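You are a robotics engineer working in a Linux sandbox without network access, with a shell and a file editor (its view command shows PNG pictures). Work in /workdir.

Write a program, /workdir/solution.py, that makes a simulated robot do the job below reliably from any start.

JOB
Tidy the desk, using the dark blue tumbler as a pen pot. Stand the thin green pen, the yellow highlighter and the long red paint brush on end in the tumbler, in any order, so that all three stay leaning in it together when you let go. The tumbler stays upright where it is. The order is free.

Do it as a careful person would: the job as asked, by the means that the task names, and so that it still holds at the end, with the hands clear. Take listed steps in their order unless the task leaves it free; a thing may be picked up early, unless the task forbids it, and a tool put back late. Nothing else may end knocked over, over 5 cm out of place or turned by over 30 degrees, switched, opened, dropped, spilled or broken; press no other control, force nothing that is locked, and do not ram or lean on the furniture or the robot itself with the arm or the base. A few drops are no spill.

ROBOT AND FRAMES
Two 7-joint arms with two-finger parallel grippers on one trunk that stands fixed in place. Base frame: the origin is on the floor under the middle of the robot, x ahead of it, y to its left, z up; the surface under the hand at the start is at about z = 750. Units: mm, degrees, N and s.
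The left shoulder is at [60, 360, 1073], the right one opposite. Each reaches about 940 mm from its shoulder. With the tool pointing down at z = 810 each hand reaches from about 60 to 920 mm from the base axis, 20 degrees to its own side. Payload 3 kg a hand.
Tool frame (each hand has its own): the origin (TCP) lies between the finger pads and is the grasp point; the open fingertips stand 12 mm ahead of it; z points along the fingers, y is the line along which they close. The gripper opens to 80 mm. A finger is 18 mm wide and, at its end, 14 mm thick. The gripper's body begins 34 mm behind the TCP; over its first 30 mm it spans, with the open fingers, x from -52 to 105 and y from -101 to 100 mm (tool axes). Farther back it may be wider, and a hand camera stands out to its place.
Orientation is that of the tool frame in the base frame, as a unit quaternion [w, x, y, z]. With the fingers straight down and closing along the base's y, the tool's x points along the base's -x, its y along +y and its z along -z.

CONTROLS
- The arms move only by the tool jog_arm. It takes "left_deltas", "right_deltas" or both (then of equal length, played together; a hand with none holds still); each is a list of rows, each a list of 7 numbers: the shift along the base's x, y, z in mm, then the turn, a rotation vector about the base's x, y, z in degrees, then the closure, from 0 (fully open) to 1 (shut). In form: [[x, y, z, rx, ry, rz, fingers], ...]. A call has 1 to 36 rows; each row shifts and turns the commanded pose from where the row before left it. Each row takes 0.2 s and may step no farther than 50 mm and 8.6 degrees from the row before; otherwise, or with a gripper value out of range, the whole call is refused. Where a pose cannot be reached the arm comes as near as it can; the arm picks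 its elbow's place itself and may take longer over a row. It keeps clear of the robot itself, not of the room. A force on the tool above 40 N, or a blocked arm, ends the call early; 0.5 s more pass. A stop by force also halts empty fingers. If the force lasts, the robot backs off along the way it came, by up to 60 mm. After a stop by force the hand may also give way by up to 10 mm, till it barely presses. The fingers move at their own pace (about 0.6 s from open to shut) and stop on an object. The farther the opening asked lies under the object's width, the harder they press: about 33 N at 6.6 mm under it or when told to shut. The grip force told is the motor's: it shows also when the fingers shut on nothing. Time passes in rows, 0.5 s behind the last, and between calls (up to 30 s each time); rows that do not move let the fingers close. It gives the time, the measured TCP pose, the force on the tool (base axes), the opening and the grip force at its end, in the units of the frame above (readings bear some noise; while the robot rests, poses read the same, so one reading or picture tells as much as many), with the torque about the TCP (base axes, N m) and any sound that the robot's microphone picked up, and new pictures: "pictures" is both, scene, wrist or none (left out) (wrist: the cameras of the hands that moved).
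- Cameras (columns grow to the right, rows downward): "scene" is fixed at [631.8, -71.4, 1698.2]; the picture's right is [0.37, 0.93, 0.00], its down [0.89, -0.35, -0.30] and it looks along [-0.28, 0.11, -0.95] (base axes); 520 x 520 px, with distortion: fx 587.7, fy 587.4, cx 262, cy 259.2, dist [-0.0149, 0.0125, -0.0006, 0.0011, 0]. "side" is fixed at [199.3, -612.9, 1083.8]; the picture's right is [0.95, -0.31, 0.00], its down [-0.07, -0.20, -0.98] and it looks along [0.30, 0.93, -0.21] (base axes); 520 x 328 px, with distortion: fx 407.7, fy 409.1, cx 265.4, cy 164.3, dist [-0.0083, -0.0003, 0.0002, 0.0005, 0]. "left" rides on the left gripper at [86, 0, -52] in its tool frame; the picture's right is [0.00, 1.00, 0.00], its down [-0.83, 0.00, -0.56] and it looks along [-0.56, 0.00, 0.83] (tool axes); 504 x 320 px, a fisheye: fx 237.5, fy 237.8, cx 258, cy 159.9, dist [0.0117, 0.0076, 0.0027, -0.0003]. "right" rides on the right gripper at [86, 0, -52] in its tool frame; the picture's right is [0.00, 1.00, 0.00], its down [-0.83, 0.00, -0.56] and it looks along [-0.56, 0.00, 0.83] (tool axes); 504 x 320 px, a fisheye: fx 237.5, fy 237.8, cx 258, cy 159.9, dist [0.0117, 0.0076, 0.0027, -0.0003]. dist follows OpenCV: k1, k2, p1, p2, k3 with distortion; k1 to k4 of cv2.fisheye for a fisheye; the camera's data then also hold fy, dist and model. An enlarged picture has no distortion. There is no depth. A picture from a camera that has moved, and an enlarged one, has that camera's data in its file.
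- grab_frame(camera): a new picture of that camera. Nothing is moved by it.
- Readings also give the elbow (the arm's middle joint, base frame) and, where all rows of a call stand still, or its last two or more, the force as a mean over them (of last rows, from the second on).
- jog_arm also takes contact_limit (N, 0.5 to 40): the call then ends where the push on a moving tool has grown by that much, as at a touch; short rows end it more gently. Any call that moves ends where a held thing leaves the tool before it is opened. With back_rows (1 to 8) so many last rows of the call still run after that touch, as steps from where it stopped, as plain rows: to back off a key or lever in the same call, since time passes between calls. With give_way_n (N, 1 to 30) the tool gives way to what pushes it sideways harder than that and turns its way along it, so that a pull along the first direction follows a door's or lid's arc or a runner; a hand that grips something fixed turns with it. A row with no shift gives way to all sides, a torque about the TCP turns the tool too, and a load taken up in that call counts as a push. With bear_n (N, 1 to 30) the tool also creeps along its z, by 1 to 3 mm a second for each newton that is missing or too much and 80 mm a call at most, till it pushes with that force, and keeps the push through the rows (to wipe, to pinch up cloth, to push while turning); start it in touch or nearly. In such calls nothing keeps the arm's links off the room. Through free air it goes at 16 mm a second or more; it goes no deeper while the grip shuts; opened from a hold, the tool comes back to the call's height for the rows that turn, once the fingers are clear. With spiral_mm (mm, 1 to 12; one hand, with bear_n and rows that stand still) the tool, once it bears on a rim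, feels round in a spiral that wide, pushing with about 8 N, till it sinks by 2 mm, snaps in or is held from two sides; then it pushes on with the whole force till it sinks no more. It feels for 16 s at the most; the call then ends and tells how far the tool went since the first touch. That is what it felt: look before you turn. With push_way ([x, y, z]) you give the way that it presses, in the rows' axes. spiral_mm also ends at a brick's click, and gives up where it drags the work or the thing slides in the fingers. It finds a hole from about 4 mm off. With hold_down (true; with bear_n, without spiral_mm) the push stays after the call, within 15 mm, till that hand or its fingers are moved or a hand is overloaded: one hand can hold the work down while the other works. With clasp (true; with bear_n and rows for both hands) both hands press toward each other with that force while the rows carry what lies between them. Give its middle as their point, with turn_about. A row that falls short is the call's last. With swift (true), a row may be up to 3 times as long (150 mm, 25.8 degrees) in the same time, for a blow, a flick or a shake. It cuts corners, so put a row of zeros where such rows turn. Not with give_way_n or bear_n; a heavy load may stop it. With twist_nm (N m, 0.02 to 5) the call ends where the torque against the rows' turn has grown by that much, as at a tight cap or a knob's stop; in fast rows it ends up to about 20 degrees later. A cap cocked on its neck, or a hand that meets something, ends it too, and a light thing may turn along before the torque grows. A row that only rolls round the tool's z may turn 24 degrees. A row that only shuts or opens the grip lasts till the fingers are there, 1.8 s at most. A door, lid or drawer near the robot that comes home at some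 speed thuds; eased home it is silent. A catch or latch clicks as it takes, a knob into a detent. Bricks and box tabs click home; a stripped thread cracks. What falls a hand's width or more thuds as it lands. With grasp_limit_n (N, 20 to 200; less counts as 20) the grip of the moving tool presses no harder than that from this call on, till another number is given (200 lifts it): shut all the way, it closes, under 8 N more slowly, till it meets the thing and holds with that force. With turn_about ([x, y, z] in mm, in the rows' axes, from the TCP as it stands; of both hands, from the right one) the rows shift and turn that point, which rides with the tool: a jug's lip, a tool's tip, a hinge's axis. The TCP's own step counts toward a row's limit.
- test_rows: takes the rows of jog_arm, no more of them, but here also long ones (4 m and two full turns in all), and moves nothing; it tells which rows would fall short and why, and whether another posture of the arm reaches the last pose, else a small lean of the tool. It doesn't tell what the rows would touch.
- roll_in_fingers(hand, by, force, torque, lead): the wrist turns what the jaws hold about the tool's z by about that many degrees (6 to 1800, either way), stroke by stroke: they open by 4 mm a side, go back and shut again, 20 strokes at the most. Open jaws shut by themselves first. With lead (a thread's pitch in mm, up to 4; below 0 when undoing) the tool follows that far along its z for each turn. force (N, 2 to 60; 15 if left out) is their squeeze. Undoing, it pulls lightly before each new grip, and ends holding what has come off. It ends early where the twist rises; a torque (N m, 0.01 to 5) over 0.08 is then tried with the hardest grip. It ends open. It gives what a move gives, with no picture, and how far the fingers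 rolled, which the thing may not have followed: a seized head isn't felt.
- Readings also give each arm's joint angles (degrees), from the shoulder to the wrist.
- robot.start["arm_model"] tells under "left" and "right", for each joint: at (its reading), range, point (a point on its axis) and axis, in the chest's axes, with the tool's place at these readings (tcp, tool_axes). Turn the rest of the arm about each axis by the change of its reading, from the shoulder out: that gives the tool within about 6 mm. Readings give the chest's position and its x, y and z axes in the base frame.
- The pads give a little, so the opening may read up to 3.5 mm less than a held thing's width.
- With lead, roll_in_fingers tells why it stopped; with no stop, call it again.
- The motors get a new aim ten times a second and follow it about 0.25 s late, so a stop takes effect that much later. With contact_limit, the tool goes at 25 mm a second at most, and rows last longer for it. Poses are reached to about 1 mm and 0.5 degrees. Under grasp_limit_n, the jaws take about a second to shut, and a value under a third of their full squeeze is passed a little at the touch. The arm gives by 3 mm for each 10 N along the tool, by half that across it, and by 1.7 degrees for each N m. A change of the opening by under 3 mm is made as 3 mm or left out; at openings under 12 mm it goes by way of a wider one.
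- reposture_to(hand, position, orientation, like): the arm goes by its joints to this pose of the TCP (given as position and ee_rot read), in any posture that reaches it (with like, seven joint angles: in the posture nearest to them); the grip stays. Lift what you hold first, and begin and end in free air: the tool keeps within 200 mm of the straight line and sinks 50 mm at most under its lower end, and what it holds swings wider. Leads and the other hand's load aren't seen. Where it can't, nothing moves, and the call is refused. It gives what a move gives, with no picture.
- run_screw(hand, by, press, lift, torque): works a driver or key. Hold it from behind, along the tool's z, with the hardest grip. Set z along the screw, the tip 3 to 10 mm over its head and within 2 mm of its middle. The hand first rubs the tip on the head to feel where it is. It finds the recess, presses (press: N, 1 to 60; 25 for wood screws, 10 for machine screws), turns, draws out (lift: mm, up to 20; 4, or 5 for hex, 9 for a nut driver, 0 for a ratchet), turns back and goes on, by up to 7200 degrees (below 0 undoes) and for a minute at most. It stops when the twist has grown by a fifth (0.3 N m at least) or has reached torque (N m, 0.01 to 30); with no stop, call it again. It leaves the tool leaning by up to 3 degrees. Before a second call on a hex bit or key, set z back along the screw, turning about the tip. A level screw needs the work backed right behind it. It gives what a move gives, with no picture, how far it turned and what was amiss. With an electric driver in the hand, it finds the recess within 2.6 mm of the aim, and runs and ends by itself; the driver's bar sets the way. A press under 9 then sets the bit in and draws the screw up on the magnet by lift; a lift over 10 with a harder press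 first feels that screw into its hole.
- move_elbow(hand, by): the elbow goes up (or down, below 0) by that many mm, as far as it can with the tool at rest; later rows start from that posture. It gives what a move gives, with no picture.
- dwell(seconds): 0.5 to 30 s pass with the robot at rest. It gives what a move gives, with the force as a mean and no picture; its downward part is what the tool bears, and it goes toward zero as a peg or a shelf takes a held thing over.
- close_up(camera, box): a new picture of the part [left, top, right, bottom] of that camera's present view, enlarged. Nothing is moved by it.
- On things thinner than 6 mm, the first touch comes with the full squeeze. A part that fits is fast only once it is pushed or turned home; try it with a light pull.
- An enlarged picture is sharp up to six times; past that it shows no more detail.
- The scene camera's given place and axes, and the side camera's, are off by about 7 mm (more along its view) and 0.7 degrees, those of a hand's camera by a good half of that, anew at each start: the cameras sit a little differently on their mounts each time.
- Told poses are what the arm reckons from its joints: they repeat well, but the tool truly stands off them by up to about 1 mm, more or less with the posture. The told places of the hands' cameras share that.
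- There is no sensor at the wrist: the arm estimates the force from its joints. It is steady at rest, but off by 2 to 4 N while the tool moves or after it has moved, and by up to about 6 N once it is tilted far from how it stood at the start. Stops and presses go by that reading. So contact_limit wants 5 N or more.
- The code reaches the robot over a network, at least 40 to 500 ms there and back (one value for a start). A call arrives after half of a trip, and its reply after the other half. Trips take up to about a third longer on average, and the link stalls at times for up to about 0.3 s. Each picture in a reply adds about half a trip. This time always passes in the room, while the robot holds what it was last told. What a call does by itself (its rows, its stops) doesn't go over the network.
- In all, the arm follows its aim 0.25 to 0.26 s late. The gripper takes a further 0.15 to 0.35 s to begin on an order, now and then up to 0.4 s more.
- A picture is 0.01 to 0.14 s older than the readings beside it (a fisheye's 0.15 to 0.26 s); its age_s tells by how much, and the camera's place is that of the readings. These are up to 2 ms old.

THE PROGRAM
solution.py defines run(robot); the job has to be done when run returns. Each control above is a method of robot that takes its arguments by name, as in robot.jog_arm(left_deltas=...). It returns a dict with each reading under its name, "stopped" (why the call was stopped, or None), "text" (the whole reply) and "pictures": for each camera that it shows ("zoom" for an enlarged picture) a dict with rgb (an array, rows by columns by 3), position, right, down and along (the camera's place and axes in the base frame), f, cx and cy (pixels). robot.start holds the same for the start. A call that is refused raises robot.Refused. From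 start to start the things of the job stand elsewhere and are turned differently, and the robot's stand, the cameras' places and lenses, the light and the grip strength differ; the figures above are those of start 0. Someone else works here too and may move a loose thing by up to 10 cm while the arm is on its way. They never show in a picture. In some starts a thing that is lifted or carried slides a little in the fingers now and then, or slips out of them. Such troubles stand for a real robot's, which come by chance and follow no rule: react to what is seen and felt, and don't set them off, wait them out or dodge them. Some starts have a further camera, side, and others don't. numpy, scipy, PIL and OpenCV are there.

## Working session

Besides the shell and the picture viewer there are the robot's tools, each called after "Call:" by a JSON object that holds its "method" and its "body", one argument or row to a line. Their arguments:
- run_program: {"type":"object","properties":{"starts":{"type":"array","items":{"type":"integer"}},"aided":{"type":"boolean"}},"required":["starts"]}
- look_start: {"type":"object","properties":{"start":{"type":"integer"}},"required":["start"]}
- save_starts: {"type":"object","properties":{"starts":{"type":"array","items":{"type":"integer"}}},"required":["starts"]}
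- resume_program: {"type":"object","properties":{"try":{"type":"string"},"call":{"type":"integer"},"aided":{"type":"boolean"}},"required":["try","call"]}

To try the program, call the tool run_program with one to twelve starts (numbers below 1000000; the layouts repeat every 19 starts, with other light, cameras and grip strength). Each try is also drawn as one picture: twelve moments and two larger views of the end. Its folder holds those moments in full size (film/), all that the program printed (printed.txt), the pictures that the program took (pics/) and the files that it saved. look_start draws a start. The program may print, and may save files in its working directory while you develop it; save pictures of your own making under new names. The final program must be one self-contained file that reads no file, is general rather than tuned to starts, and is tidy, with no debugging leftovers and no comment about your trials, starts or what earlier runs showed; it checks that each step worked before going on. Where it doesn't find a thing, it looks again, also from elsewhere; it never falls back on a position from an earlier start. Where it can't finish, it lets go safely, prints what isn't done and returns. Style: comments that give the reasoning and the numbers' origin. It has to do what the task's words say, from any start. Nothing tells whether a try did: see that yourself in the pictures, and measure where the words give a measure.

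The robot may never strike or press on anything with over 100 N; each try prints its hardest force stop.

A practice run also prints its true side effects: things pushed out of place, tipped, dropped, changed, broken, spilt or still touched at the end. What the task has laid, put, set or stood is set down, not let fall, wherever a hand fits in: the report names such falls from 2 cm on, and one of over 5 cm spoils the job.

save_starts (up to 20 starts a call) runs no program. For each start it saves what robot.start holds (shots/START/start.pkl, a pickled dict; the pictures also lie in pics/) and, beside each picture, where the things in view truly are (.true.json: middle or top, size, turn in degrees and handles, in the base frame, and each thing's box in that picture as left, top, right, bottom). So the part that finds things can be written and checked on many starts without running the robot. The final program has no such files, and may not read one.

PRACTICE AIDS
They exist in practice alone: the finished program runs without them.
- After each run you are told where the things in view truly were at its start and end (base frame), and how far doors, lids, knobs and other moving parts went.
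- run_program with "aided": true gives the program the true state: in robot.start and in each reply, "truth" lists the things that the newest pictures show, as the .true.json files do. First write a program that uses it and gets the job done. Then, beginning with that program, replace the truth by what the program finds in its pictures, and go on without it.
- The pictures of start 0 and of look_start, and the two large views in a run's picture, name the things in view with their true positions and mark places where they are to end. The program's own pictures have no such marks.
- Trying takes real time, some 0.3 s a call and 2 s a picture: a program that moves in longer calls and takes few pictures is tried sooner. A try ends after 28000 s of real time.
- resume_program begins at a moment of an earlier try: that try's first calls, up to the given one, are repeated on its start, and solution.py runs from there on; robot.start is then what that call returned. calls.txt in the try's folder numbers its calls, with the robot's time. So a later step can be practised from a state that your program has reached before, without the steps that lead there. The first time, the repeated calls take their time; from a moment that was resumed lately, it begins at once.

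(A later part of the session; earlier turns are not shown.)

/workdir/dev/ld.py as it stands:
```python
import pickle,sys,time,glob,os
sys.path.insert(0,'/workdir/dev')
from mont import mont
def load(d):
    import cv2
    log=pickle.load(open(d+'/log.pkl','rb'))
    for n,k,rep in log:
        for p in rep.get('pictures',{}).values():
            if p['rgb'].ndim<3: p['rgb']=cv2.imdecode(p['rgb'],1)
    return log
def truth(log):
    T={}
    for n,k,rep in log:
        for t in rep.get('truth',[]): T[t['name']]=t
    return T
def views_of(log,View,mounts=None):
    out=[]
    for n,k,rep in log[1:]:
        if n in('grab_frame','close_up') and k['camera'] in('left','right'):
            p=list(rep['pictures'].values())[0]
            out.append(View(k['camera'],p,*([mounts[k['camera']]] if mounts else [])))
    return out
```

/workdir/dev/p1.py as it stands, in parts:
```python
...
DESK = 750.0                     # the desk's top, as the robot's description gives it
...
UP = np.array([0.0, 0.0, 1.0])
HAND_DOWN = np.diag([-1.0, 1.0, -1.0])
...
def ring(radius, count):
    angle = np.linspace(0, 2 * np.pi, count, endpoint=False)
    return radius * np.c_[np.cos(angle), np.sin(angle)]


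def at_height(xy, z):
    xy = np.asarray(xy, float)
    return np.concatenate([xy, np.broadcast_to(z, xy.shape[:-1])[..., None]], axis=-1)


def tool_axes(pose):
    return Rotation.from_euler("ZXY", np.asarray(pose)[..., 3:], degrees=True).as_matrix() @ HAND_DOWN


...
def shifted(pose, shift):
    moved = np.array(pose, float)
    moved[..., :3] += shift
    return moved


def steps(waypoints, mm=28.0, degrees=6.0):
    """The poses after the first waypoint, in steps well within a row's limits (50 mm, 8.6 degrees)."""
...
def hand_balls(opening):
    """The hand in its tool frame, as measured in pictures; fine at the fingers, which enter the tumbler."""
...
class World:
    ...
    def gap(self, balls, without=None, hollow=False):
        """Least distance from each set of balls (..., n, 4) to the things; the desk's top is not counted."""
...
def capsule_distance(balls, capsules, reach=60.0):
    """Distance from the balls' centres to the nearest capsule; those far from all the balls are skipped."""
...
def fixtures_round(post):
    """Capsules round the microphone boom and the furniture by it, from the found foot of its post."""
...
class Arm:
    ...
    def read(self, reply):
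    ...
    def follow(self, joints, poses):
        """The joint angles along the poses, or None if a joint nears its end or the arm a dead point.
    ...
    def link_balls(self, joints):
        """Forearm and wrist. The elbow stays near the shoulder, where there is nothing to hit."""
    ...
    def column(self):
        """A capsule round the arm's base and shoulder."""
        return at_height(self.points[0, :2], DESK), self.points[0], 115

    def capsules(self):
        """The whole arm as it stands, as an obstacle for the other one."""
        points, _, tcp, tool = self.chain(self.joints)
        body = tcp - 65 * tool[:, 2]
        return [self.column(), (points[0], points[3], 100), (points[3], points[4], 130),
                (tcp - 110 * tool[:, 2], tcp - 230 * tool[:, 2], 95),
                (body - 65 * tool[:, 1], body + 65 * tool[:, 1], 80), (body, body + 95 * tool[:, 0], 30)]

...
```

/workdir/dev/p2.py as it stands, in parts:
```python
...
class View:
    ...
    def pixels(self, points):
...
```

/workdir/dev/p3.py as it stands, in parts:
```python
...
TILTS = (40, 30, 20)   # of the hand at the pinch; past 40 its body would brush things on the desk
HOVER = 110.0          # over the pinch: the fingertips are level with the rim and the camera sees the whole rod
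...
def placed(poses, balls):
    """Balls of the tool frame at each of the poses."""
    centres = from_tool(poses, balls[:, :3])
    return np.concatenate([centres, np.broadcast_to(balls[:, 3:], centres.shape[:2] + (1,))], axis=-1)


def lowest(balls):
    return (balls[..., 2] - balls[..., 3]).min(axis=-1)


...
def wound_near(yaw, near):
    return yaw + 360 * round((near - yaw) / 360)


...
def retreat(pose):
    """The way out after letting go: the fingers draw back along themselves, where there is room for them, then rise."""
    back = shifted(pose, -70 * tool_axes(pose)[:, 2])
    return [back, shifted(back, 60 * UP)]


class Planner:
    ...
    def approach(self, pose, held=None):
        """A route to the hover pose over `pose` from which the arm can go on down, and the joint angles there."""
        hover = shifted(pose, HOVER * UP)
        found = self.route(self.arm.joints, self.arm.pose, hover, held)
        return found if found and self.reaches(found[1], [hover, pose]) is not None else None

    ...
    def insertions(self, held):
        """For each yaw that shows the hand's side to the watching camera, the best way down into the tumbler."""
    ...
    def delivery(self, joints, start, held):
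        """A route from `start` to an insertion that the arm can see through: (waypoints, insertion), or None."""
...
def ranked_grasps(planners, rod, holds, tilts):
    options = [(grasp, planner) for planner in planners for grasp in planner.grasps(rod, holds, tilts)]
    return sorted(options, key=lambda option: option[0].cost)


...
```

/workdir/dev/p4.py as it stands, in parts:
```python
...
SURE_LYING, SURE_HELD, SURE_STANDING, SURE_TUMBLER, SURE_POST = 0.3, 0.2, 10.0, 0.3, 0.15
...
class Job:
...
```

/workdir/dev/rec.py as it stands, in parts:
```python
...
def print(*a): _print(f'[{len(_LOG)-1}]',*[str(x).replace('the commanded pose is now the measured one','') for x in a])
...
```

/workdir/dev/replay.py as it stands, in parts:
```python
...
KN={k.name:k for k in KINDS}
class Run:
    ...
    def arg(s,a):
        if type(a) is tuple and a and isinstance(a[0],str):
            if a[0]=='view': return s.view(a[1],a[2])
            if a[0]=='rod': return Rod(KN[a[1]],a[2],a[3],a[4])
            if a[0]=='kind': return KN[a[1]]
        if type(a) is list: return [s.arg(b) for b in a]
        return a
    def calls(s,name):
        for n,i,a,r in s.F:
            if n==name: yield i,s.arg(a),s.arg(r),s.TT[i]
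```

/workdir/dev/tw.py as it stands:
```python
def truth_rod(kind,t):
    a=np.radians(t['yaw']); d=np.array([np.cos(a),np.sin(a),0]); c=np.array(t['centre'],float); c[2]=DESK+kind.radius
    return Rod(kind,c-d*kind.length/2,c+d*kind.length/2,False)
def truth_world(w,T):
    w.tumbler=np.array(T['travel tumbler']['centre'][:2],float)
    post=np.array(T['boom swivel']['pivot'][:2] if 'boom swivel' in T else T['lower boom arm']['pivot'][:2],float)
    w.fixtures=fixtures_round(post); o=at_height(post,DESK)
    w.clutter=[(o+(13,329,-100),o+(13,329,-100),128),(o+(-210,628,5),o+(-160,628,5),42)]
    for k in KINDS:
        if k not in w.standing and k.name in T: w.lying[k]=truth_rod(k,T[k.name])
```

Call:
{"method": "run_program", "body": {
  "starts": [0,2,4,6,13,16,18,12],
  "aided": true
}}

```text
start 0: the program ran to its end; ended at 93 s after 49 calls; force stops 0; side effects: none; picture: runs/008_start0/film.png
truly, at the start (base frame, mm): pen middle [409.0, -28.0, 755.0], turned -72.0 degrees; travel tumbler middle [638.0, 39.0, 808.0], turned -101.0 degrees; highlighter middle [455.0, 135.0, 758.0], turned -7.0 degrees; paint brush middle [422.0, 180.0, 756.0], turned 0.0 degrees; lower boom arm middle [700.0, -156.0, 1029.0], turned to -0.0 degrees (shut -25.0, open 20.0); microphone middle [700.0, 547.0, 1174.0], turned to -0.0 degrees (shut -35.0, open 35.0); boom swivel middle [700.0, -165.0, 806.0], turned to -0.0 degrees (shut -20.0, open 75.0); upper boom arm middle [698.0, 132.0, 1251.0], turned to -0.0 degrees (shut -20.0, open 45.0); knotted sock middle [699.0, -161.0, 780.0]; knotted sock middle [613.0, -177.0, 696.0]; mouse wheel middle [545.0, 466.0, 784.0], turned to 0.0 degrees (shut 0.0, open 360.0); computer mouse middle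 [515.0, 462.0, 773.0], turned -82.0 degrees; studio speaker middle [938.0, 95.0, 930.0], turned -115.0 degrees
truly, at the end (base frame, mm): pen middle [409.0, -28.0, 755.0], turned -72.0 degrees; travel tumbler middle [638.0, 39.0, 808.0], turned -101.0 degrees; highlighter middle [479.0, 83.0, 758.0], turned -15.0 degrees; paint brush middle [422.0, 180.0, 756.0], turned 0.0 degrees; leather wallet middle [713.0, 163.0, 757.0]; upper boom arm middle [698.0, 132.0, 1251.0], turned to -0.0 degrees (shut -20.0, open 45.0); lower boom arm middle [700.0, -156.0, 1029.0], turned to -0.0 degrees (shut -25.0, open 20.0); boom swivel middle [700.0, -165.0, 806.0], turned to -0.0 degrees (shut -20.0, open 75.0); computer mouse middle [515.0, 462.0, 773.0], turned -82.0 degrees; knotted sock middle [699.0, -161.0, 780.0]; studio speaker middle [938.0, 95.0, 930.0], turned -115.0 degrees; knotted sock middle [613.0, -177.0, 696.0]
truly, parts that move: lower boom arm turns from -25 (shut) to 20 (open) degrees: -0 at the start, -0 to -0 on the way, -0 at the end; microphone turns from -35 (shut) to 35 (open) degrees: -0 at the start, -0 to -0 on the way, -0 at the end; boom swivel turns from -20 (shut) to 75 (open) degrees: -0 at the start, -0 to -0 on the way, -0 at the end; upper boom arm turns from -20 (shut) to 45 (open) degrees: -0 at the start, -0 to -0 on the way, -0 at the end; mouse wheel turns from 0 (shut) to 360 (open) degrees: 0 at the start, 0 to 0 on the way, 0 at the end; black keyboard mute key slides from 0 (shut) to 4 (open) mm: -0 at the start, -0 to -0 on the way, -0 at the end; black keyboard number pad enter key slides from 0 (shut) to 4 (open) mm: -0 at the start, -0 to -0 on the way, -0 at the end; black keyboard number pad dot key slides from 0 (shut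) to 4 (open) mm: -0 at the start, -0 to -0 on the way, -0 at the end
[45] Fetching the highlighter: the highlighter is not where it was seen
[49] Stopped: no free way home for the left hand
[49] Not done; not seen standing in the tumbler: highlighter, pen, paint brush
cpu 13.4

start 2: the program ran to its end; ended at 541 s after 282 calls; force stops 0; side effects: none; picture: runs/008_start2/film.png
truly, at the start (base frame, mm): pen middle [340.0, 67.0, 755.0], turned 106.0 degrees; travel tumbler middle [512.0, -5.0, 808.0], turned -138.0 degrees; highlighter middle [519.0, 131.0, 758.0], turned -56.0 degrees; paint brush middle [445.0, 253.0, 756.0], turned 9.0 degrees; lower boom arm middle [650.0, -156.0, 1029.0], turned to -0.0 degrees (shut -25.0, open 20.0); microphone middle [650.0, 547.0, 1174.0], turned to -0.0 degrees (shut -35.0, open 35.0); upper boom arm middle [648.0, 132.0, 1251.0], turned to -0.0 degrees (shut -20.0, open 45.0); boom swivel middle [650.0, -165.0, 806.0], turned to -0.0 degrees (shut -20.0, open 75.0); mouse wheel middle [495.0, 466.0, 784.0], turned to 0.0 degrees (shut 0.0, open 360.0); knotted sock middle [649.0, -161.0, 780.0]; computer mouse middle [465.0, 462.0, 773.0], turned -82.0 degrees; studio speaker middle [888.0, 95.0, 930.0], turned -115.0 degrees; black keyboard plus key middle [507.0, 623.0, 774.0], slid to -0.0 (shut 0.0, open 4.0); black keyboard calc key middle [488.0, 623.0, 774.0], slid to -0.0 (shut 0.0, open 4.0); black keyboard number pad minus key middle [526.0, 624.0, 774.0], slid to -0.0 (shut 0.0, open 4.0); black keyboard number pad enter key middle [469.0, 622.0, 774.0], slid to -0.0 (shut 0.0, open 4.0)
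truly, at the end (base frame, mm): pen middle [502.0, -8.0, 818.0], turned 80.0 degrees; travel tumbler middle [512.0, -5.0, 808.0], turned -138.0 degrees; highlighter middle [518.0, -12.0, 814.0], turned 149.0 degrees; paint brush middle [503.0, 15.0, 842.0], turned 144.0 degrees; lower boom arm middle [650.0, -156.0, 1029.0], turned to -0.0 degrees (shut -25.0, open 20.0); mouse wheel middle [495.0, 466.0, 784.0], turned to 0.0 degrees (shut 0.0, open 360.0); computer mouse middle [465.0, 462.0, 773.0], turned -82.0 degrees; microphone middle [650.0, 547.0, 1174.0], turned to -0.0 degrees (shut -35.0, open 35.0); boom swivel middle [650.0, -165.0, 806.0], turned to -0.0 degrees (shut -20.0, open 75.0); upper boom arm middle [648.0, 132.0, 1251.0], turned to -0.0 degrees (shut -20.0, open 45.0); black keyboard mute key middle [450.0, 622.0, 774.0], slid to -0.0 (shut 0.0, open 4.0); black keyboard number pad enter key middle [469.0, 622.0, 774.0], slid to -0.0 (shut 0.0, open 4.0); black keyboard calc key middle [488.0, 623.0, 774.0], slid to -0.0 (shut 0.0, open 4.0); black keyboard number pad dot key middle [450.0, 641.0, 774.0], slid to -0.0 (shut 0.0, open 4.0); black keyboard plus key middle [507.0, 623.0, 774.0], slid to -0.0 (shut 0.0, open 4.0); black keyboard number pad three key middle [469.0, 641.0, 774.0], slid to -0.0 (shut 0.0, open 4.0)
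truly, parts that move: lower boom arm turns from -25 (shut) to 20 (open) degrees: -0 at the start, -0 to -0 on the way, -0 at the end; microphone turns from -35 (shut) to 35 (open) degrees: -0 at the start, -0 to -0 on the way, -0 at the end; upper boom arm turns from -20 (shut) to 45 (open) degrees: -0 at the start, -0 to -0 on the way, -0 at the end; boom swivel turns from -20 (shut) to 75 (open) degrees: -0 at the start, -0 to -0 on the way, -0 at the end; mouse wheel turns from 0 (shut) to 360 (open) degrees: 0 at the start, 0 to 0 on the way, 0 at the end; black keyboard plus key slides from 0 (shut) to 4 (open) mm: -0 at the start, -0 to -0 on the way, -0 at the end; black keyboard calc key slides from 0 (shut) to 4 (open) mm: -0 at the start, -0 to -0 on the way, -0 at the end; black keyboard number pad minus key slides from 0 (shut) to 4 (open) mm: -0 at the start, -0 to -0 on the way, -0 at the end
[151] Fetching the paint brush: stopped in row 6 (left hand): the held thing left the tool; 
[162] shifting paint brush [454. 145.] -14
[222] Fetching the paint brush: the paint brush met something 47 mm over the tumbler's floor
[282] Done: all three stand in the tumbler.
cpu 89.2

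start 4: the program ran to its end; ended at 956 s after 540 calls; force stops 0; side effects: none; picture: runs/008_start4/film.png
truly, at the start (base frame, mm): pen middle [352.0, -6.0, 755.0], turned -121.0 degrees; travel tumbler middle [523.0, 51.0, 808.0], turned 140.0 degrees; highlighter middle [537.0, -72.0, 758.0], turned 145.0 degrees; paint brush middle [372.0, 130.0, 756.0], turned 0.0 degrees; lower boom arm middle [650.0, -206.0, 1029.0], turned to -0.0 degrees (shut -25.0, open 20.0); microphone middle [650.0, 497.0, 1174.0], turned to -0.0 degrees (shut -35.0, open 35.0); upper boom arm middle [648.0, 82.0, 1251.0], turned to -0.0 degrees (shut -20.0, open 45.0); boom swivel middle [650.0, -215.0, 806.0], turned to -0.0 degrees (shut -20.0, open 75.0); knotted sock middle [649.0, -211.0, 780.0]; mouse wheel middle [495.0, 416.0, 784.0], turned to 0.0 degrees (shut 0.0, open 360.0); computer mouse middle [465.0, 412.0, 773.0], turned -82.0 degrees; studio speaker middle [888.0, 45.0, 930.0], turned -115.0 degrees; knotted sock middle [563.0, -227.0, 696.0]
truly, at the end (base frame, mm): pen middle [522.0, 50.0, 820.0], turned 170.0 degrees; travel tumbler middle [523.0, 51.0, 808.0], turned 140.0 degrees; highlighter middle [533.0, 55.0, 814.0], turned -174.0 degrees; paint brush middle [541.0, 42.0, 840.0], turned 7.0 degrees; lower boom arm middle [650.0, -206.0, 1029.0], turned to -0.0 degrees (shut -25.0, open 20.0); microphone middle [650.0, 497.0, 1174.0], turned to -0.0 degrees (shut -35.0, open 35.0); mouse wheel middle [495.0, 416.0, 784.0], turned to 0.0 degrees (shut 0.0, open 360.0); computer mouse middle [465.0, 412.0, 773.0], turned -82.0 degrees; black keyboard mute key middle [450.0, 572.0, 774.0], slid to -0.0 (shut 0.0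, open 4.0); black keyboard number pad enter key middle [469.0, 572.0, 774.0], slid to -0.0 (shut 0.0, open 4.0); black keyboard calc key middle [488.0, 573.0, 774.0], slid to -0.0 (shut 0.0, open 4.0); black keyboard number pad dot key middle [449.0, 591.0, 774.0], slid to -0.0 (shut 0.0, open 4.0); boom swivel middle [650.0, -215.0, 806.0], turned to -0.0 degrees (shut -20.0, open 75.0); black keyboard number pad three key middle [468.0, 591.0, 774.0], slid to -0.0 (shut 0.0, open 4.0); black keyboard plus key middle [507.0, 573.0, 774.0], slid to -0.0 (shut 0.0, open 4.0); black keyboard number pad six key middle [487.0, 592.0, 774.0], slid to -0.0 (shut 0.0, open 4.0)
truly, parts that move: lower boom arm turns from -25 (shut) to 20 (open) degrees: -0 at the start, -0 to -0 on the way, -0 at the end; microphone turns from -35 (shut) to 35 (open) degrees: -0 at the start, -0 to -0 on the way, -0 at the end; upper boom arm turns from -20 (shut) to 45 (open) degrees: -0 at the start, -0 to -0 on the way, -0 at the end; boom swivel turns from -20 (shut) to 75 (open) degrees: -0 at the start, -0 to -0 on the way, -0 at the end; mouse wheel turns from 0 (shut) to 360 (open) degrees: 0 at the start, 0 to 0 on the way, 0 at the end; black keyboard mute key slides from 0 (shut) to 4 (open) mm: -0 at the start, -0 to -0 on the way, -0 at the end; black keyboard number pad enter key slides from 0 (shut) to 4 (open) mm: -0 at the start, -0 to -0 on the way, -0 at the end; black keyboard calc key slides from 0 (shut) to 4 (open) mm: -0 at the start, -0 to -0 on the way, -0 at the end
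[36] shifting highlighter [538. -72.] 144
[68] shifting highlighter [410. -82.] -120
[101] shifting highlighter [409. -84.] 60
[182] shifting pen [354.  -7.] -121
[230] Fetching the pen: stopped in row 3 (right hand): the held thing left the tool; 
[277] Fetching the pen: the pen did not stay put in the fingers
[310] Fetching the pen: stopped in row 4 (right hand): the held thing left the tool; 
[339] Fetching the paint brush: no way into the tumbler with the paint brush held as it is
[379] Fetching the paint brush: the tumbler can't be seen
[479] Fetching the pen: the pen did not stay put in the fingers
[540] Done: all three stand in the tumbler.
cpu 150.7

start 6: the program ran to its end; ended at 410 s after 245 calls; force stops 0; side effects: none; picture: runs/008_start6/film.png
truly, at the start (base frame, mm): pen middle [343.0, -95.0, 755.0], turned 90.0 degrees; travel tumbler middle [423.0, 30.0, 808.0], turned 27.0 degrees; highlighter middle [559.0, -38.0, 758.0], turned -53.0 degrees; paint brush middle [434.0, 155.0, 756.0], turned -172.0 degrees; lower boom arm middle [650.0, -256.0, 1029.0], turned to -0.0 degrees (shut -25.0, open 20.0); microphone middle [650.0, 447.0, 1174.0], turned to -0.0 degrees (shut -35.0, open 35.0); upper boom arm middle [648.0, 32.0, 1251.0], turned to -0.0 degrees (shut -20.0, open 45.0); mouse wheel middle [495.0, 366.0, 784.0], turned to 0.0 degrees (shut 0.0, open 360.0); boom swivel middle [650.0, -265.0, 806.0], turned to -0.0 degrees (shut -20.0, open 75.0); computer mouse middle [465.0, 362.0, 773.0], turned -82.0 degrees; knotted sock middle [649.0, -261.0, 780.0]; black keyboard plus key middle [507.0, 523.0, 774.0], slid to -0.0 (shut 0.0, open 4.0); black keyboard calc key middle [488.0, 523.0, 774.0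], slid to -0.0 (shut 0.0, open 4.0); black keyboard number pad minus key middle [526.0, 524.0, 774.0], slid to -0.0 (shut 0.0, open 4.0); black keyboard number pad enter key middle [469.0, 522.0, 774.0], slid to -0.0 (shut 0.0, open 4.0); black keyboard rec key middle [545.0, 524.0, 774.0], slid to -0.0 (shut 0.0, open 4.0)
truly, at the end (base frame, mm): pen middle [433.0, 36.0, 817.0], turned 153.0 degrees; travel tumbler middle [423.0, 30.0, 808.0], turned 27.0 degrees; highlighter middle [434.0, 21.0, 815.0], turned -59.0 degrees; paint brush middle [430.0, 32.0, 843.0], turned 20.0 degrees; lower boom arm middle [650.0, -256.0, 1029.0], turned to -0.0 degrees (shut -25.0, open 20.0); microphone middle [650.0, 447.0, 1174.0], turned to -0.0 degrees (shut -35.0, open 35.0); mouse wheel middle [495.0, 366.0, 784.0], turned to 0.0 degrees (shut 0.0, open 360.0); computer mouse middle [465.0, 362.0, 773.0], turned -82.0 degrees; black keyboard mute key middle [450.0, 522.0, 774.0], slid to -0.0 (shut 0.0, open 4.0); black keyboard number pad enter key middle [469.0, 522.0, 774.0], slid to -0.0 (shut 0.0, open 4.0); black keyboard number pad dot key middle [450.0, 541.0, 774.0], slid to -0.0 (shut 0.0, open 4.0); black keyboard calc key middle [488.0, 523.0, 774.0], slid to -0.0 (shut 0.0, open 4.0); black keyboard number pad three key middle [469.0, 541.0, 774.0], slid to -0.0 (shut 0.0, open 4.0); black keyboard plus key middle [507.0, 523.0, 774.0], slid to -0.0 (shut 0.0, open 4.0); black keyboard number pad six key middle [488.0, 542.0, 774.0], slid to -0.0 (shut 0.0, open 4.0); black keyboard number pad zero key middle [449.0, 560.0, 774.0], slid to -0.0 (shut 0.0, open 4.0)
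truly, parts that move: lower boom arm turns from -25 (shut) to 20 (open) degrees: -0 at the start, -0 to -0 on the way, -0 at the end; microphone turns from -35 (shut) to 35 (open) degrees: -0 at the start, -0 to -0 on the way, -0 at the end; upper boom arm turns from -20 (shut) to 45 (open) degrees: -0 at the start, -0 to -0 on the way, -0 at the end; mouse wheel turns from 0 (shut) to 360 (open) degrees: 0 at the start, 0 to 0 on the way, 0 at the end; boom swivel turns from -20 (shut) to 75 (open) degrees: -0 at the start, -0 to -0 on the way, -0 at the end; black keyboard plus key slides from 0 (shut) to 4 (open) mm: -0 at the start, -0 to -0 on the way, -0 at the end; black keyboard calc key slides from 0 (shut) to 4 (open) mm: -0 at the start, -0 to -0 on the way, -0 at the end; black keyboard number pad minus key slides from 0 (shut) to 4 (open) mm: -0 at the start, -0 to -0 on the way, -0 at the end
[36] shifting highlighter [560. -38.] -52
[53]    [53 t=89.7] heard: thud
[53] Fetching the highlighter: stopped in row 6 (left hand): the held thing left the tool; 
[64] shifting highlighter [553. -45.] -74
[73] Fetching the highlighter: the highlighter is not where it was seen
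[102] Fetching the highlighter: no way into the tumbler with the highlighter held as it is
[245] Done: all three stand in the tumbler.
cpu 57.2

start 13: the program ran to its end; ended at 1237 s after 708 calls; force stops 0; side effects: none; picture: runs/008_start13/film.png
truly, at the start (base frame, mm): pen middle [363.0, -95.0, 755.0], turned 43.0 degrees; travel tumbler middle [416.0, 86.0, 808.0], turned 37.0 degrees; highlighter middle [615.0, -93.0, 758.0], turned 118.0 degrees; paint brush middle [399.0, 172.0, 756.0], turned -1.0 degrees; lower boom arm middle [650.0, -256.0, 1029.0], turned to -0.0 degrees (shut -25.0, open 20.0); microphone middle [650.0, 447.0, 1174.0], turned to -0.0 degrees (shut -35.0, open 35.0); upper boom arm middle [648.0, 32.0, 1251.0], turned to -0.0 degrees (shut -20.0, open 45.0); computer mouse middle [465.0, 362.0, 773.0], turned -82.0 degrees; boom swivel middle [650.0, -265.0, 806.0], turned to -0.0 degrees (shut -20.0, open 75.0); black keyboard number pad minus key middle [526.0, 524.0, 774.0], slid to -0.0 (shut 0.0, open 4.0); black keyboard rec key middle [545.0, 524.0, 774.0], slid to -0.0 (shut 0.0, open 4.0); black keyboard plus key middle [507.0, 523.0, 774.0], slid to -0.0 (shut 0.0, open 4.0); black keyboard calc key middle [488.0, 523.0, 774.0], slid to -0.0 (shut 0.0, open 4.0); black keyboard number pad enter key middle [469.0, 522.0, 774.0], slid to -0.0 (shut 0.0, open 4.0); black keyboard mute key middle [450.0, 522.0, 774.0], slid to -0.0 (shut 0.0, open 4.0); black keyboard star key middle [526.0, 543.0, 774.0], slid to -0.0 (shut 0.0, open 4.0)
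truly, at the end (base frame, mm): pen middle [419.0, 80.0, 817.0], turned 155.0 degrees; travel tumbler middle [416.0, 86.0, 808.0], turned 37.0 degrees; highlighter middle [502.0, -29.0, 759.0], turned 90.0 degrees; paint brush middle [439.0, 91.0, 843.0], turned -1.0 degrees; lower boom arm middle [650.0, -256.0, 1029.0], turned to -0.0 degrees (shut -25.0, open 20.0); microphone middle [650.0, 447.0, 1174.0], turned to -0.0 degrees (shut -35.0, open 35.0); mouse wheel middle [495.0, 366.0, 784.0], turned to 0.0 degrees (shut 0.0, open 360.0); computer mouse middle [465.0, 362.0, 773.0], turned -82.0 degrees; black keyboard mute key middle [450.0, 522.0, 774.0], slid to -0.0 (shut 0.0, open 4.0); black keyboard number pad enter key middle [469.0, 522.0, 774.0], slid to -0.0 (shut 0.0, open 4.0); black keyboard number pad dot key middle [450.0, 541.0, 774.0], slid to -0.0 (shut 0.0, open 4.0); black keyboard calc key middle [488.0, 523.0, 774.0], slid to -0.0 (shut 0.0, open 4.0); black keyboard number pad three key middle [469.0, 541.0, 774.0], slid to -0.0 (shut 0.0, open 4.0); black keyboard plus key middle [507.0, 523.0, 774.0], slid to -0.0 (shut 0.0, open 4.0); black keyboard number pad six key middle [488.0, 542.0, 774.0], slid to -0.0 (shut 0.0, open 4.0); black keyboard number pad zero key middle [449.0, 560.0, 774.0], slid to -0.0 (shut 0.0, open 4.0)
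truly, parts that move: lower boom arm turns from -25 (shut) to 20 (open) degrees: -0 at the start, -0 to -0 on the way, -0 at the end; microphone turns from -35 (shut) to 35 (open) degrees: -0 at the start, -0 to -0 on the way, -0 at the end; upper boom arm turns from -20 (shut) to 45 (open) degrees: -0 at the start, -0 to -0 on the way, -0 at the end; boom swivel turns from -20 (shut) to 75 (open) degrees: -0 at the start, -0 to -0 on the way, -0 at the end; black keyboard number pad minus key slides from 0 (shut) to 4 (open) mm: -0 at the start, -0 to -0 on the way, -0 at the end; black keyboard rec key slides from 0 (shut) to 4 (open) mm: -0 at the start, -0 to -0 on the way, -0 at the end; black keyboard plus key slides from 0 (shut) to 4 (open) mm: -0 at the start, -0 to -0 on the way, -0 at the end; black keyboard calc key slides from 0 (shut) to 4 (open) mm: -0 at the start, -0 to -0 on the way, -0 at the end
[36] shifting highlighter [615. -93.] 117
[86] Fetching the highlighter: no way into the tumbler with the highlighter held as it is
[121] Fetching the highlighter: no way into the tumbler with the highlighter held as it is
[156] Fetching the highlighter: no way into the tumbler with the highlighter held as it is
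[173] shifting pen [361. -93.] 42
[290] shifting highlighter [502. -77.] 89
[323] shifting highlighter [501. -27.] 90
[355] shifting highlighter [503. -27.] 149
[387] shifting highlighter [499. -30.] 90
[419] shifting highlighter [503. -27.] 150
[452] shifting highlighter [500. -30.] 90
[484] shifting highlighter [502. -25.] 149
[516] shifting highlighter [500. -30.] 90
[548] shifting highlighter [503. -26.] 150
[580] shifting highlighter [501. -30.] 90
[612] shifting highlighter [502. -26.] 149
[644] shifting highlighter [500. -30.] 90
[676] shifting highlighter [502. -27.] 149
[708] Not done; not seen standing in the tumbler: highlighter
cpu 179.5

start 16: the program ran to its end; ended at 275 s after 138 calls; force stops 0; side effects: none; picture: runs/008_start16/film.png
truly, at the start (base frame, mm): pen middle [342.0, 23.0, 755.0], turned -153.0 degrees; travel tumbler middle [516.0, -30.0, 808.0], turned -48.0 degrees; highlighter middle [514.0, -127.0, 758.0], turned 170.0 degrees; paint brush middle [352.0, 165.0, 756.0], turned 22.0 degrees; lower boom arm middle [650.0, -206.0, 1029.0], turned to -0.0 degrees (shut -25.0, open 20.0); upper boom arm middle [648.0, 82.0, 1251.0], turned to -0.0 degrees (shut -20.0, open 45.0); microphone middle [650.0, 497.0, 1174.0], turned to -0.0 degrees (shut -35.0, open 35.0); boom swivel middle [650.0, -215.0, 806.0], turned to -0.0 degrees (shut -20.0, open 75.0); knotted sock middle [649.0, -211.0, 780.0]; computer mouse middle [465.0, 412.0, 773.0], turned -82.0 degrees; knotted sock middle [563.0, -227.0, 696.0]; leather wallet middle [663.0, 113.0, 757.0]
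truly, at the end (base frame, mm): pen middle [532.0, -28.0, 821.0], turned -174.0 degrees; travel tumbler middle [516.0, -30.0, 808.0], turned -48.0 degrees; highlighter middle [514.0, -127.0, 758.0], turned 170.0 degrees; paint brush middle [528.0, -29.0, 842.0], turned 21.0 degrees; lower boom arm middle [650.0, -206.0, 1029.0], turned to -0.0 degrees (shut -25.0, open 20.0); microphone middle [650.0, 497.0, 1174.0], turned to -0.0 degrees (shut -35.0, open 35.0); mouse wheel middle [495.0, 416.0, 784.0], turned to 0.0 degrees (shut 0.0, open 360.0); computer mouse middle [465.0, 412.0, 773.0], turned -82.0 degrees; black keyboard mute key middle [450.0, 572.0, 774.0], slid to -0.0 (shut 0.0, open 4.0); black keyboard number pad enter key middle [469.0, 572.0, 774.0], slid to -0.0 (shut 0.0, open 4.0); black keyboard calc key middle [488.0, 573.0, 774.0], slid to -0.0 (shut 0.0, open 4.0); boom swivel middle [650.0, -215.0, 806.0], turned to -0.0 degrees (shut -20.0, open 75.0); black keyboard number pad three key middle [469.0, 591.0, 774.0], slid to -0.0 (shut 0.0, open 4.0); black keyboard plus key middle [507.0, 573.0, 774.0], slid to -0.0 (shut 0.0, open 4.0); black keyboard number pad six key middle [488.0, 592.0, 774.0], slid to -0.0 (shut 0.0, open 4.0); black keyboard number pad minus key middle [526.0, 574.0, 774.0], slid to -0.0 (shut 0.0, open 4.0)
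truly, parts that move: lower boom arm turns from -25 (shut) to 20 (open) degrees: -0 at the start, -0 to -0 on the way, -0 at the end; upper boom arm turns from -20 (shut) to 45 (open) degrees: -0 at the start, -0 to -0 on the way, -0 at the end; microphone turns from -35 (shut) to 35 (open) degrees: -0 at the start, -0 to -0 on the way, -0 at the end; boom swivel turns from -20 (shut) to 75 (open) degrees: -0 at the start, -0 to -0 on the way, -0 at the end; black keyboard mute key slides from 0 (shut) to 4 (open) mm: -0 at the start, -0 to -0 on the way, -0 at the end; black keyboard number pad enter key slides from 0 (shut) to 4 (open) mm: -0 at the start, -0 to -0 on the way, -0 at the end; black keyboard calc key slides from 0 (shut) to 4 (open) mm: -0 at the start, -0 to -0 on the way, -0 at the end; black keyboard number pad dot key slides from 0 (shut) to 4 (open) mm: -0 at the start, -0 to -0 on the way, -0 at the end
[36] shifting highlighter [ 515. -128.] 169
[77] shifting highlighter [ 515. -129.] 169
[86] Fetching the paint brush: the paint brush is not where it was seen
[97] shifting highlighter [ 515. -128.] 169
[138] shifting highlighter [ 515. -128.] 169
[138] Stopped: what is left on the desk is out of reach or hemmed in
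[138] Not done; not seen standing in the tumbler: highlighter
cpu 34.1

start 18: the program ran to its end; ended at 527 s after 275 calls; force stops 0; side effects: none; picture: runs/008_start18/film.png
truly, at the start (base frame, mm): pen middle [513.0, -94.0, 755.0], turned 141.0 degrees; travel tumbler middle [498.0, 42.0, 808.0], turned -156.0 degrees; highlighter middle [409.0, -21.0, 758.0], turned -82.0 degrees; paint brush middle [362.0, -47.0, 756.0], turned -94.0 degrees; upper boom arm middle [648.0, 82.0, 1251.0], turned to -0.0 degrees (shut -20.0, open 45.0); lower boom arm middle [650.0, -206.0, 1029.0], turned to -0.0 degrees (shut -25.0, open 20.0); microphone middle [650.0, 497.0, 1174.0], turned to -0.0 degrees (shut -35.0, open 35.0); boom swivel middle [650.0, -215.0, 806.0], turned to -0.0 degrees (shut -20.0, open 75.0); knotted sock middle [649.0, -211.0, 780.0]
truly, at the end (base frame, mm): pen middle [507.0, 34.0, 819.0], turned -155.0 degrees; travel tumbler middle [498.0, 42.0, 808.0], turned -156.0 degrees; highlighter middle [508.0, 49.0, 814.0], turned 61.0 degrees; paint brush middle [499.0, 23.0, 839.0], turned -65.0 degrees; lower boom arm middle [650.0, -206.0, 1029.0], turned to -0.0 degrees (shut -25.0, open 20.0); microphone middle [650.0, 497.0, 1174.0], turned to -0.0 degrees (shut -35.0, open 35.0); mouse wheel middle [495.0, 416.0, 784.0], turned to 0.0 degrees (shut 0.0, open 360.0); computer mouse middle [465.0, 412.0, 773.0], turned -82.0 degrees; black keyboard mute key middle [450.0, 572.0, 774.0], slid to -0.0 (shut 0.0, open 4.0); black keyboard number pad enter key middle [469.0, 572.0, 774.0], slid to -0.0 (shut 0.0, open 4.0); black keyboard calc key middle [488.0, 573.0, 774.0], slid to -0.0 (shut 0.0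, open 4.0); black keyboard number pad dot key middle [449.0, 591.0, 774.0], slid to -0.0 (shut 0.0, open 4.0); boom swivel middle [650.0, -215.0, 806.0], turned to -0.0 degrees (shut -20.0, open 75.0); black keyboard number pad three key middle [468.0, 591.0, 774.0], slid to -0.0 (shut 0.0, open 4.0); black keyboard plus key middle [507.0, 573.0, 774.0], slid to -0.0 (shut 0.0, open 4.0); black keyboard number pad six key middle [487.0, 592.0, 774.0], slid to -0.0 (shut 0.0, open 4.0)
truly, parts that move: upper boom arm turns from -20 (shut) to 45 (open) degrees: -0 at the start, -0 to -0 on the way, -0 at the end; lower boom arm turns from -25 (shut) to 20 (open) degrees: -0 at the start, -0 to -0 on the way, -0 at the end; microphone turns from -35 (shut) to 35 (open) degrees: -0 at the start, -0 to -0 on the way, -0 at the end; boom swivel turns from -20 (shut) to 75 (open) degrees: -0 at the start, -0 to -0 on the way, -0 at the end; black keyboard mute key slides from 0 (shut) to 4 (open) mm: -0 at the start, -0 to -0 on the way, -0 at the end; black keyboard number pad enter key slides from 0 (shut) to 4 (open) mm: -0 at the start, -0 to -0 on the way, -0 at the end; black keyboard calc key slides from 0 (shut) to 4 (open) mm: -0 at the start, -0 to -0 on the way, -0 at the end; black keyboard number pad dot key slides from 0 (shut) to 4 (open) mm: -0 at the start, -0 to -0 on the way, -0 at the end
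[52] Fetching the highlighter: stopped in row 4 (right hand): the held thing left the tool; 
[79] Fetching the highlighter: stopped in row 4 (right hand): the held thing left the tool; 
[138] shifting pen [512. -97.] 139
[275] Done: all three stand in the tumbler.
cpu 58.3

start 12: the program ran to its end; ended at 61 s after 36 calls; force stops 0; side effects: none; picture: runs/008_start12/film.png
truly, at the start (base frame, mm): pen middle [361.0, 87.0, 755.0], turned 70.0 degrees; travel tumbler middle [533.0, -98.0, 808.0], turned 3.0 degrees; highlighter middle [432.0, 107.0, 758.0], turned -81.0 degrees; paint brush middle [538.0, 111.0, 756.0], turned 53.0 degrees; lower boom arm middle [650.0, -206.0, 1029.0], turned to -0.0 degrees (shut -25.0, open 20.0); microphone middle [650.0, 497.0, 1174.0], turned to -0.0 degrees (shut -35.0, open 35.0); upper boom arm middle [648.0, 82.0, 1251.0], turned to -0.0 degrees (shut -20.0, open 45.0); boom swivel middle [650.0, -215.0, 806.0], turned to -0.0 degrees (shut -20.0, open 75.0); knotted sock middle [649.0, -211.0, 780.0]; mouse wheel middle [495.0, 416.0, 784.0], turned to 0.0 degrees (shut 0.0, open 360.0); computer mouse middle [465.0, 412.0, 773.0], turned -82.0 degrees; knotted sock middle [563.0, -227.0, 696.0]; studio speaker middle [888.0, 45.0, 930.0], turned -115.0 degrees
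truly, at the end (base frame, mm): pen middle [361.0, 87.0, 755.0], turned 70.0 degrees; travel tumbler middle [533.0, -98.0, 808.0], turned 3.0 degrees; highlighter middle [432.0, 107.0, 758.0], turned -81.0 degrees; paint brush middle [538.0, 111.0, 756.0], turned 53.0 degrees; lower boom arm middle [650.0, -206.0, 1029.0], turned to -0.0 degrees (shut -25.0, open 20.0); microphone middle [650.0, 497.0, 1174.0], turned to -0.0 degrees (shut -35.0, open 35.0); mouse wheel middle [495.0, 416.0, 784.0], turned to 0.0 degrees (shut 0.0, open 360.0); computer mouse middle [465.0, 412.0, 773.0], turned -82.0 degrees; black keyboard mute key middle [450.0, 572.0, 774.0], slid to -0.0 (shut 0.0, open 4.0); black keyboard number pad enter key middle [469.0, 572.0, 774.0], slid to -0.0 (shut 0.0, open 4.0); black keyboard calc key middle [488.0, 573.0, 774.0], slid to -0.0 (shut 0.0, open 4.0); black keyboard number pad dot key middle [450.0, 591.0, 774.0], slid to -0.0 (shut 0.0, open 4.0); boom swivel middle [650.0, -215.0, 806.0], turned to -0.0 degrees (shut -20.0, open 75.0); black keyboard number pad three key middle [469.0, 591.0, 774.0], slid to -0.0 (shut 0.0, open 4.0); black keyboard plus key middle [507.0, 573.0, 774.0], slid to -0.0 (shut 0.0, open 4.0); black keyboard number pad six key middle [488.0, 592.0, 774.0], slid to -0.0 (shut 0.0, open 4.0)
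truly, parts that move: lower boom arm turns from -25 (shut) to 20 (open) degrees: -0 at the start, -0 to -0 on the way, -0 at the end; microphone turns from -35 (shut) to 35 (open) degrees: -0 at the start, -0 to -0 on the way, -0 at the end; upper boom arm turns from -20 (shut) to 45 (open) degrees: -0 at the start, -0 to -0 on the way, -0 at the end; boom swivel turns from -20 (shut) to 75 (open) degrees: -0 at the start, -0 to -0 on the way, -0 at the end; mouse wheel turns from 0 (shut) to 360 (open) degrees: 0 at the start, 0 to 0 on the way, 0 at the end; black keyboard mute key slides from 0 (shut) to 4 (open) mm: -0 at the start, -0 to -0 on the way, -0 at the end; black keyboard number pad enter key slides from 0 (shut) to 4 (open) mm: -0 at the start, -0 to -0 on the way, -0 at the end; black keyboard calc key slides from 0 (shut) to 4 (open) mm: -0 at the start, -0 to -0 on the way, -0 at the end
[36] shifting highlighter [432. 106.] -80
[36] shifting pen [360.  87.] 70
[36] shifting paint brush [538. 110.] 53
[36] Stopped: what is left on the desk is out of reach or hemmed in
[36] Not done; not seen standing in the tumbler: highlighter, pen, paint brush
cpu 8.5
```

```bash
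cd /workdir; cat > dev/state.py <<'E'
exec(open('/workdir/dev/replay.py').read())
exec(open('/workdir/dev/tw.py').read())
class Fake:
    def __init__(s,start): s.start=start
def state(R,call):
    """A Job as it stood after this call: arms from the readings, the world from the finds."""
    job=Job(Fake(R.log[0][2])); w=job.world
    for i,(n,k,rep) in enumerate(R.log[:call+1]):
        if 'left_position' in rep:
            for a in job.arms:
                if n=='jog_arm' and a.side+'_deltas' in k and not rep['stopped']:
                    D=np.array(k[a.side+'_deltas']); p=a.pose.copy(); r=Rotation.from_matrix(tool_axes(p))
                    for row in D:
                        r=Rotation.from_rotvec(row[3:6],degrees=True)*r
                        p[3]=wound_near((r*Rotation.from_matrix(HAND_DOWN)).as_euler('ZXY',degrees=True)[0],p[3])
                    a.pose[3]=p[3]; a.closure=D[-1,6]
                a.read(rep)
                if i<=2: a.home_joints=a.joints
    for n,i,a,r in R.F:
        if i>call: break
        if n=='find_post': w.post=r[0]; w.fixtures=fixtures_round(w.post)
        if n=='find_tumbler' and len(a[0])>1: w.tumbler=r[0]
        if n=='find_clutter': w.clutter=[tuple(c) for c in r]
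        if n=='find_lying' and r[1]>SURE_LYING: q=R.arg(r[0]); w.lying[q.kind]=q; w.standing.pop(q.kind,None)
        if n=='find_standing' and r[1]>SURE_STANDING: q=R.arg(r[0]); w.standing[q.kind]=q; w.lying.pop(q.kind,None)
    return job
def why(p,joints,waypoints):
    poses=steps(waypoints); arm=p.arm; q=joints; tr=[]
    for j,pose in enumerate(poses):
        t=arm.follow(q,pose[None])
        if t is None: return f'kin@{j}/{len(poses)} q={np.degrees(q).round()}'
        q=t[0]; tr.append(q)
    links=np.array([arm.link_balls(q) for q in tr]); g=p.world.gap(links)
    if g.min()<10: return f'links-world {g.min():.0f}@{g.argmin()}/{len(poses)}'
    if lowest(links).min()<DESK+25: return 'links low'
    hand=placed(poses,hand_balls(80))
    for nm,b,c in(('links',links,p.other.capsules()),('hand',hand,p.other.capsules()+[arm.column()])):
        for ci,cc in enumerate(c):
            g=(capsule_distance(b,[cc])-b[...,3]).min(axis=1)
            if g.min()<0: return f'{nm}-arm[{ci}] {g.min():.0f}@{g.argmin()}/{len(poses)}'
    return 'ok'
E
cat > dev/b7.py <<'E'
exec(open('/workdir/dev/state.py').read())
R=Run(sys.argv[1]); job=state(R,int(sys.argv[2])); w=job.world; kind=KN[sys.argv[3]]
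print('post',w.post,'tumbler',w.tumbler,[a.pose for a in job.arms],[np.degrees(a.joints) for a in job.arms], 'clutter',len(w.clutter))
for g,p in ranked_grasps(job.planners,w.lying[kind],kind.holds,TILTS):
    hover=shifted(g.pose,HOVER*UP); ap=p.approach(g.pose)
    print(p.arm.side,g.pose,'%.0f'%g.cost,'approach',bool(ap),why(p,p.arm.joints,[p.arm.pose,hover,g.pose]))
    if ap:
        ins=list(p.insertions(g.held)); print('    insertions',len(ins),'delivery',bool(p.delivery(ap[1],hover,g.held)))
        for i in ins: print('      ',i.pose,'%.0f'%i.cost,why(p,ap[1],[hover,*i[:4],*retreat(i.pose)]))
E
python3 dev/b7.py runs/008_start12 36 highlighter; python3 dev/b7.py runs/008_start16 36 highlighter;  python3 dev/b7.py runs/008_start13 60 highlighter
```

```text
post [ 269.5 -108. ] tumbler [532.8 -99.6] [array([ 385.3,  369.2, 1074.9,  -72.6,    0.2,  -39.7]), array([ 385. , -270. , 1075.1,   49.1,    0.1,  -24.5])] [array([ 14.8, -49.9, -34. , 162.1,  16.7,  57.7, -91. ]), array([ 15.3, -51.4,  -5.6, 167.5,  15. ,  45.1, -46.9])] clutter 8
post [ 656.5 -210.5] tumbler [516.9 -31.8] [array([ 384.9,  370.1, 1075.1,  -71.6,    0.1,  -37.6]), array([ 384.9, -270.4, 1074.5,   61.1,    0.1,  -29. ])] [array([ 14.5, -50.3, -32.8, 162.2,  14.8,  57.5, -88.4]), array([ 18.3, -50.9, -12.1, 167.2,  18.4,  46.1, -62.7])] clutter 8
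post [ 644.  -256.5] tumbler [415.2  85.2] [array([ 385.7,  370.4, 1076.2,  -83.5,    0. ,  -29.6]), array([ 384.7, -270.1, 1075.3,   84.8,    0.2,  -34.7])] [array([ 11.1, -43.3, -25.7, 156.7,  13.6,  65. , -97.5]), array([ 21.8, -44.6, -20.8, 160.9,  23.6,  57.1, -91. ])] clutter 8
left [590.2 -51.4 765.  119.5   0.   40. ] 0 approach False links-world -55@39/40
left [ 590.2  -51.4  765.  -240.5    0.    40. ] 0 approach False links-world -43@32/33
right [590.2 -51.4 765.  119.5   0.   40. ] 0 approach True ok
    insertions 7 delivery False
       [415.2  84.6 862.4   5.9   1.1 -39.9] 15 kin@27/37 q=[ 52.  10.   0. 131. -74.  28. 111.]
       [415.3  86.4 862.4 -10.1  -1.8 -40. ] 19 kin@29/39 q=[ 57.  12.   0. 126. -61.  44. 113.]
       [419.7  88.9 861.6  21.9  -1.9 -37.1] 20 kin@27/34 q=[ 53.  18.  -4. 128. -90.  16. 112.]
       [419.9  82.1 861.6 -26.1   0.9 -37. ] 18 kin@28/41 q=[ 58.   7.   1. 122. -46.  56. 113.]
       [420.6  87.3 861.6  37.9   1.8 -37.1] 21 kin@17/32 q=[ 38.   4.  11. 137.  -0.  10.   2.]
       [421.1  83.7 861.8 -42.1   0.7 -37.4] 26 kin@28/43 q=[ 57.   8.  -1. 121. -40.  56. 112.]
       [417.6  90.8 862.4  53.9  -1.1 -39.9] 22 ok
left [590.2 -51.4 764.9 119.5   0.   30. ] 5 approach False kin@31/40 q=[ -1.  25.  35. 122.  11.  26. 112.]
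left [ 590.2  -51.4  764.9 -240.5    0.    30. ] 5 approach False kin@26/32 q=[  23.   25.   14.  124.    7.    6. -202.]
right [590.2 -51.4 764.9 119.5   0.   30. ] 5 approach False ok
left [590.2 -51.4 764.4 119.5   0.   20. ] 10 approach False kin@27/39 q=[ -9.  21.  41. 123.  -8.  40. 109.]
left [ 590.2  -51.4  764.4 -240.5    0.    20. ] 10 approach False kin@26/32 q=[  34.   25.    2.  119.    8.   20. -200.]
right [590.2 -51.4 764.4 119.5   0.   20. ] 10 approach False ok
```

```bash
cd /workdir; cat > dev/b8.py <<'E'
exec(open('/workdir/dev/state.py').read())
R=Run('runs/008_start12')
i,a,r,T=next(R.calls('find_post')); V=a[0]; tp=np.array(T['boom swivel']['pivot'][:2],float)
ims=[]
for v in V:
    im=v.rgb[...,::-1].copy()
    for c,col in((r[0],(0,0,255)),(tp,(0,255,0))):
        axis=at_height(c,DESK+28)
        for p in v.pixels(np.vstack([axis+at_height(ring(45,16),0),axis+np.outer(np.arange(0,480,20),(0,.05,1))])): cv2.circle(im,(int(p[0]),int(p[1])),1,col,-1)
    ims.append(im)
cv2.imwrite('/workdir/m.png',np.vstack([np.hstack(ims[:4]),np.hstack(ims[4:8])])); print(r)
job=state(R,36)
for arm in job.arms: print(np.degrees(arm.limits).T, arm.points[0])
for d in sorted(glob.glob('runs/008*')):
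    F=pickle.load(open(d+'/finds.pkl','rb')); print(d,[r for n,i,a,r in F if n=='find_post'])
E
python3 dev/b8.py
```

```text
[array([ 269.5, -108. ]), np.float32(0.37989378)]
[[-164.  -99. -164.    6. -164.  -33. -209.]
 [ 164.   99.  164.  174.  164.  179.  119.]] [  60.   360.  1073.1]
[[-164.  -99. -164.    6. -164.  -33. -209.]
 [ 164.   99.  164.  174.  164.  179.  119.]] [  59.8 -360.  1073.1]
runs/008_start0 [[array([ 706., -159.]), np.float32(0.41361758)]]
runs/008_start12 [[array([ 269.5, -108. ]), np.float32(0.37989378)]]
runs/008_start13 [[array([ 644. , -256.5]), np.float32(0.3948824)]]
runs/008_start16 [[array([ 656.5, -210.5]), np.float32(0.4264434)]]
runs/008_start18 [[array([ 655. , -211.5]), np.float32(0.42007765)]]
runs/008_start2 [[array([ 650.5, -149.5]), np.float32(0.453732)]]
runs/008_start4 [[array([ 649., -212.]), np.float32(0.40426)]]
runs/008_start6 [[array([ 648. , -257.5]), np.float32(0.5233235)]]
```

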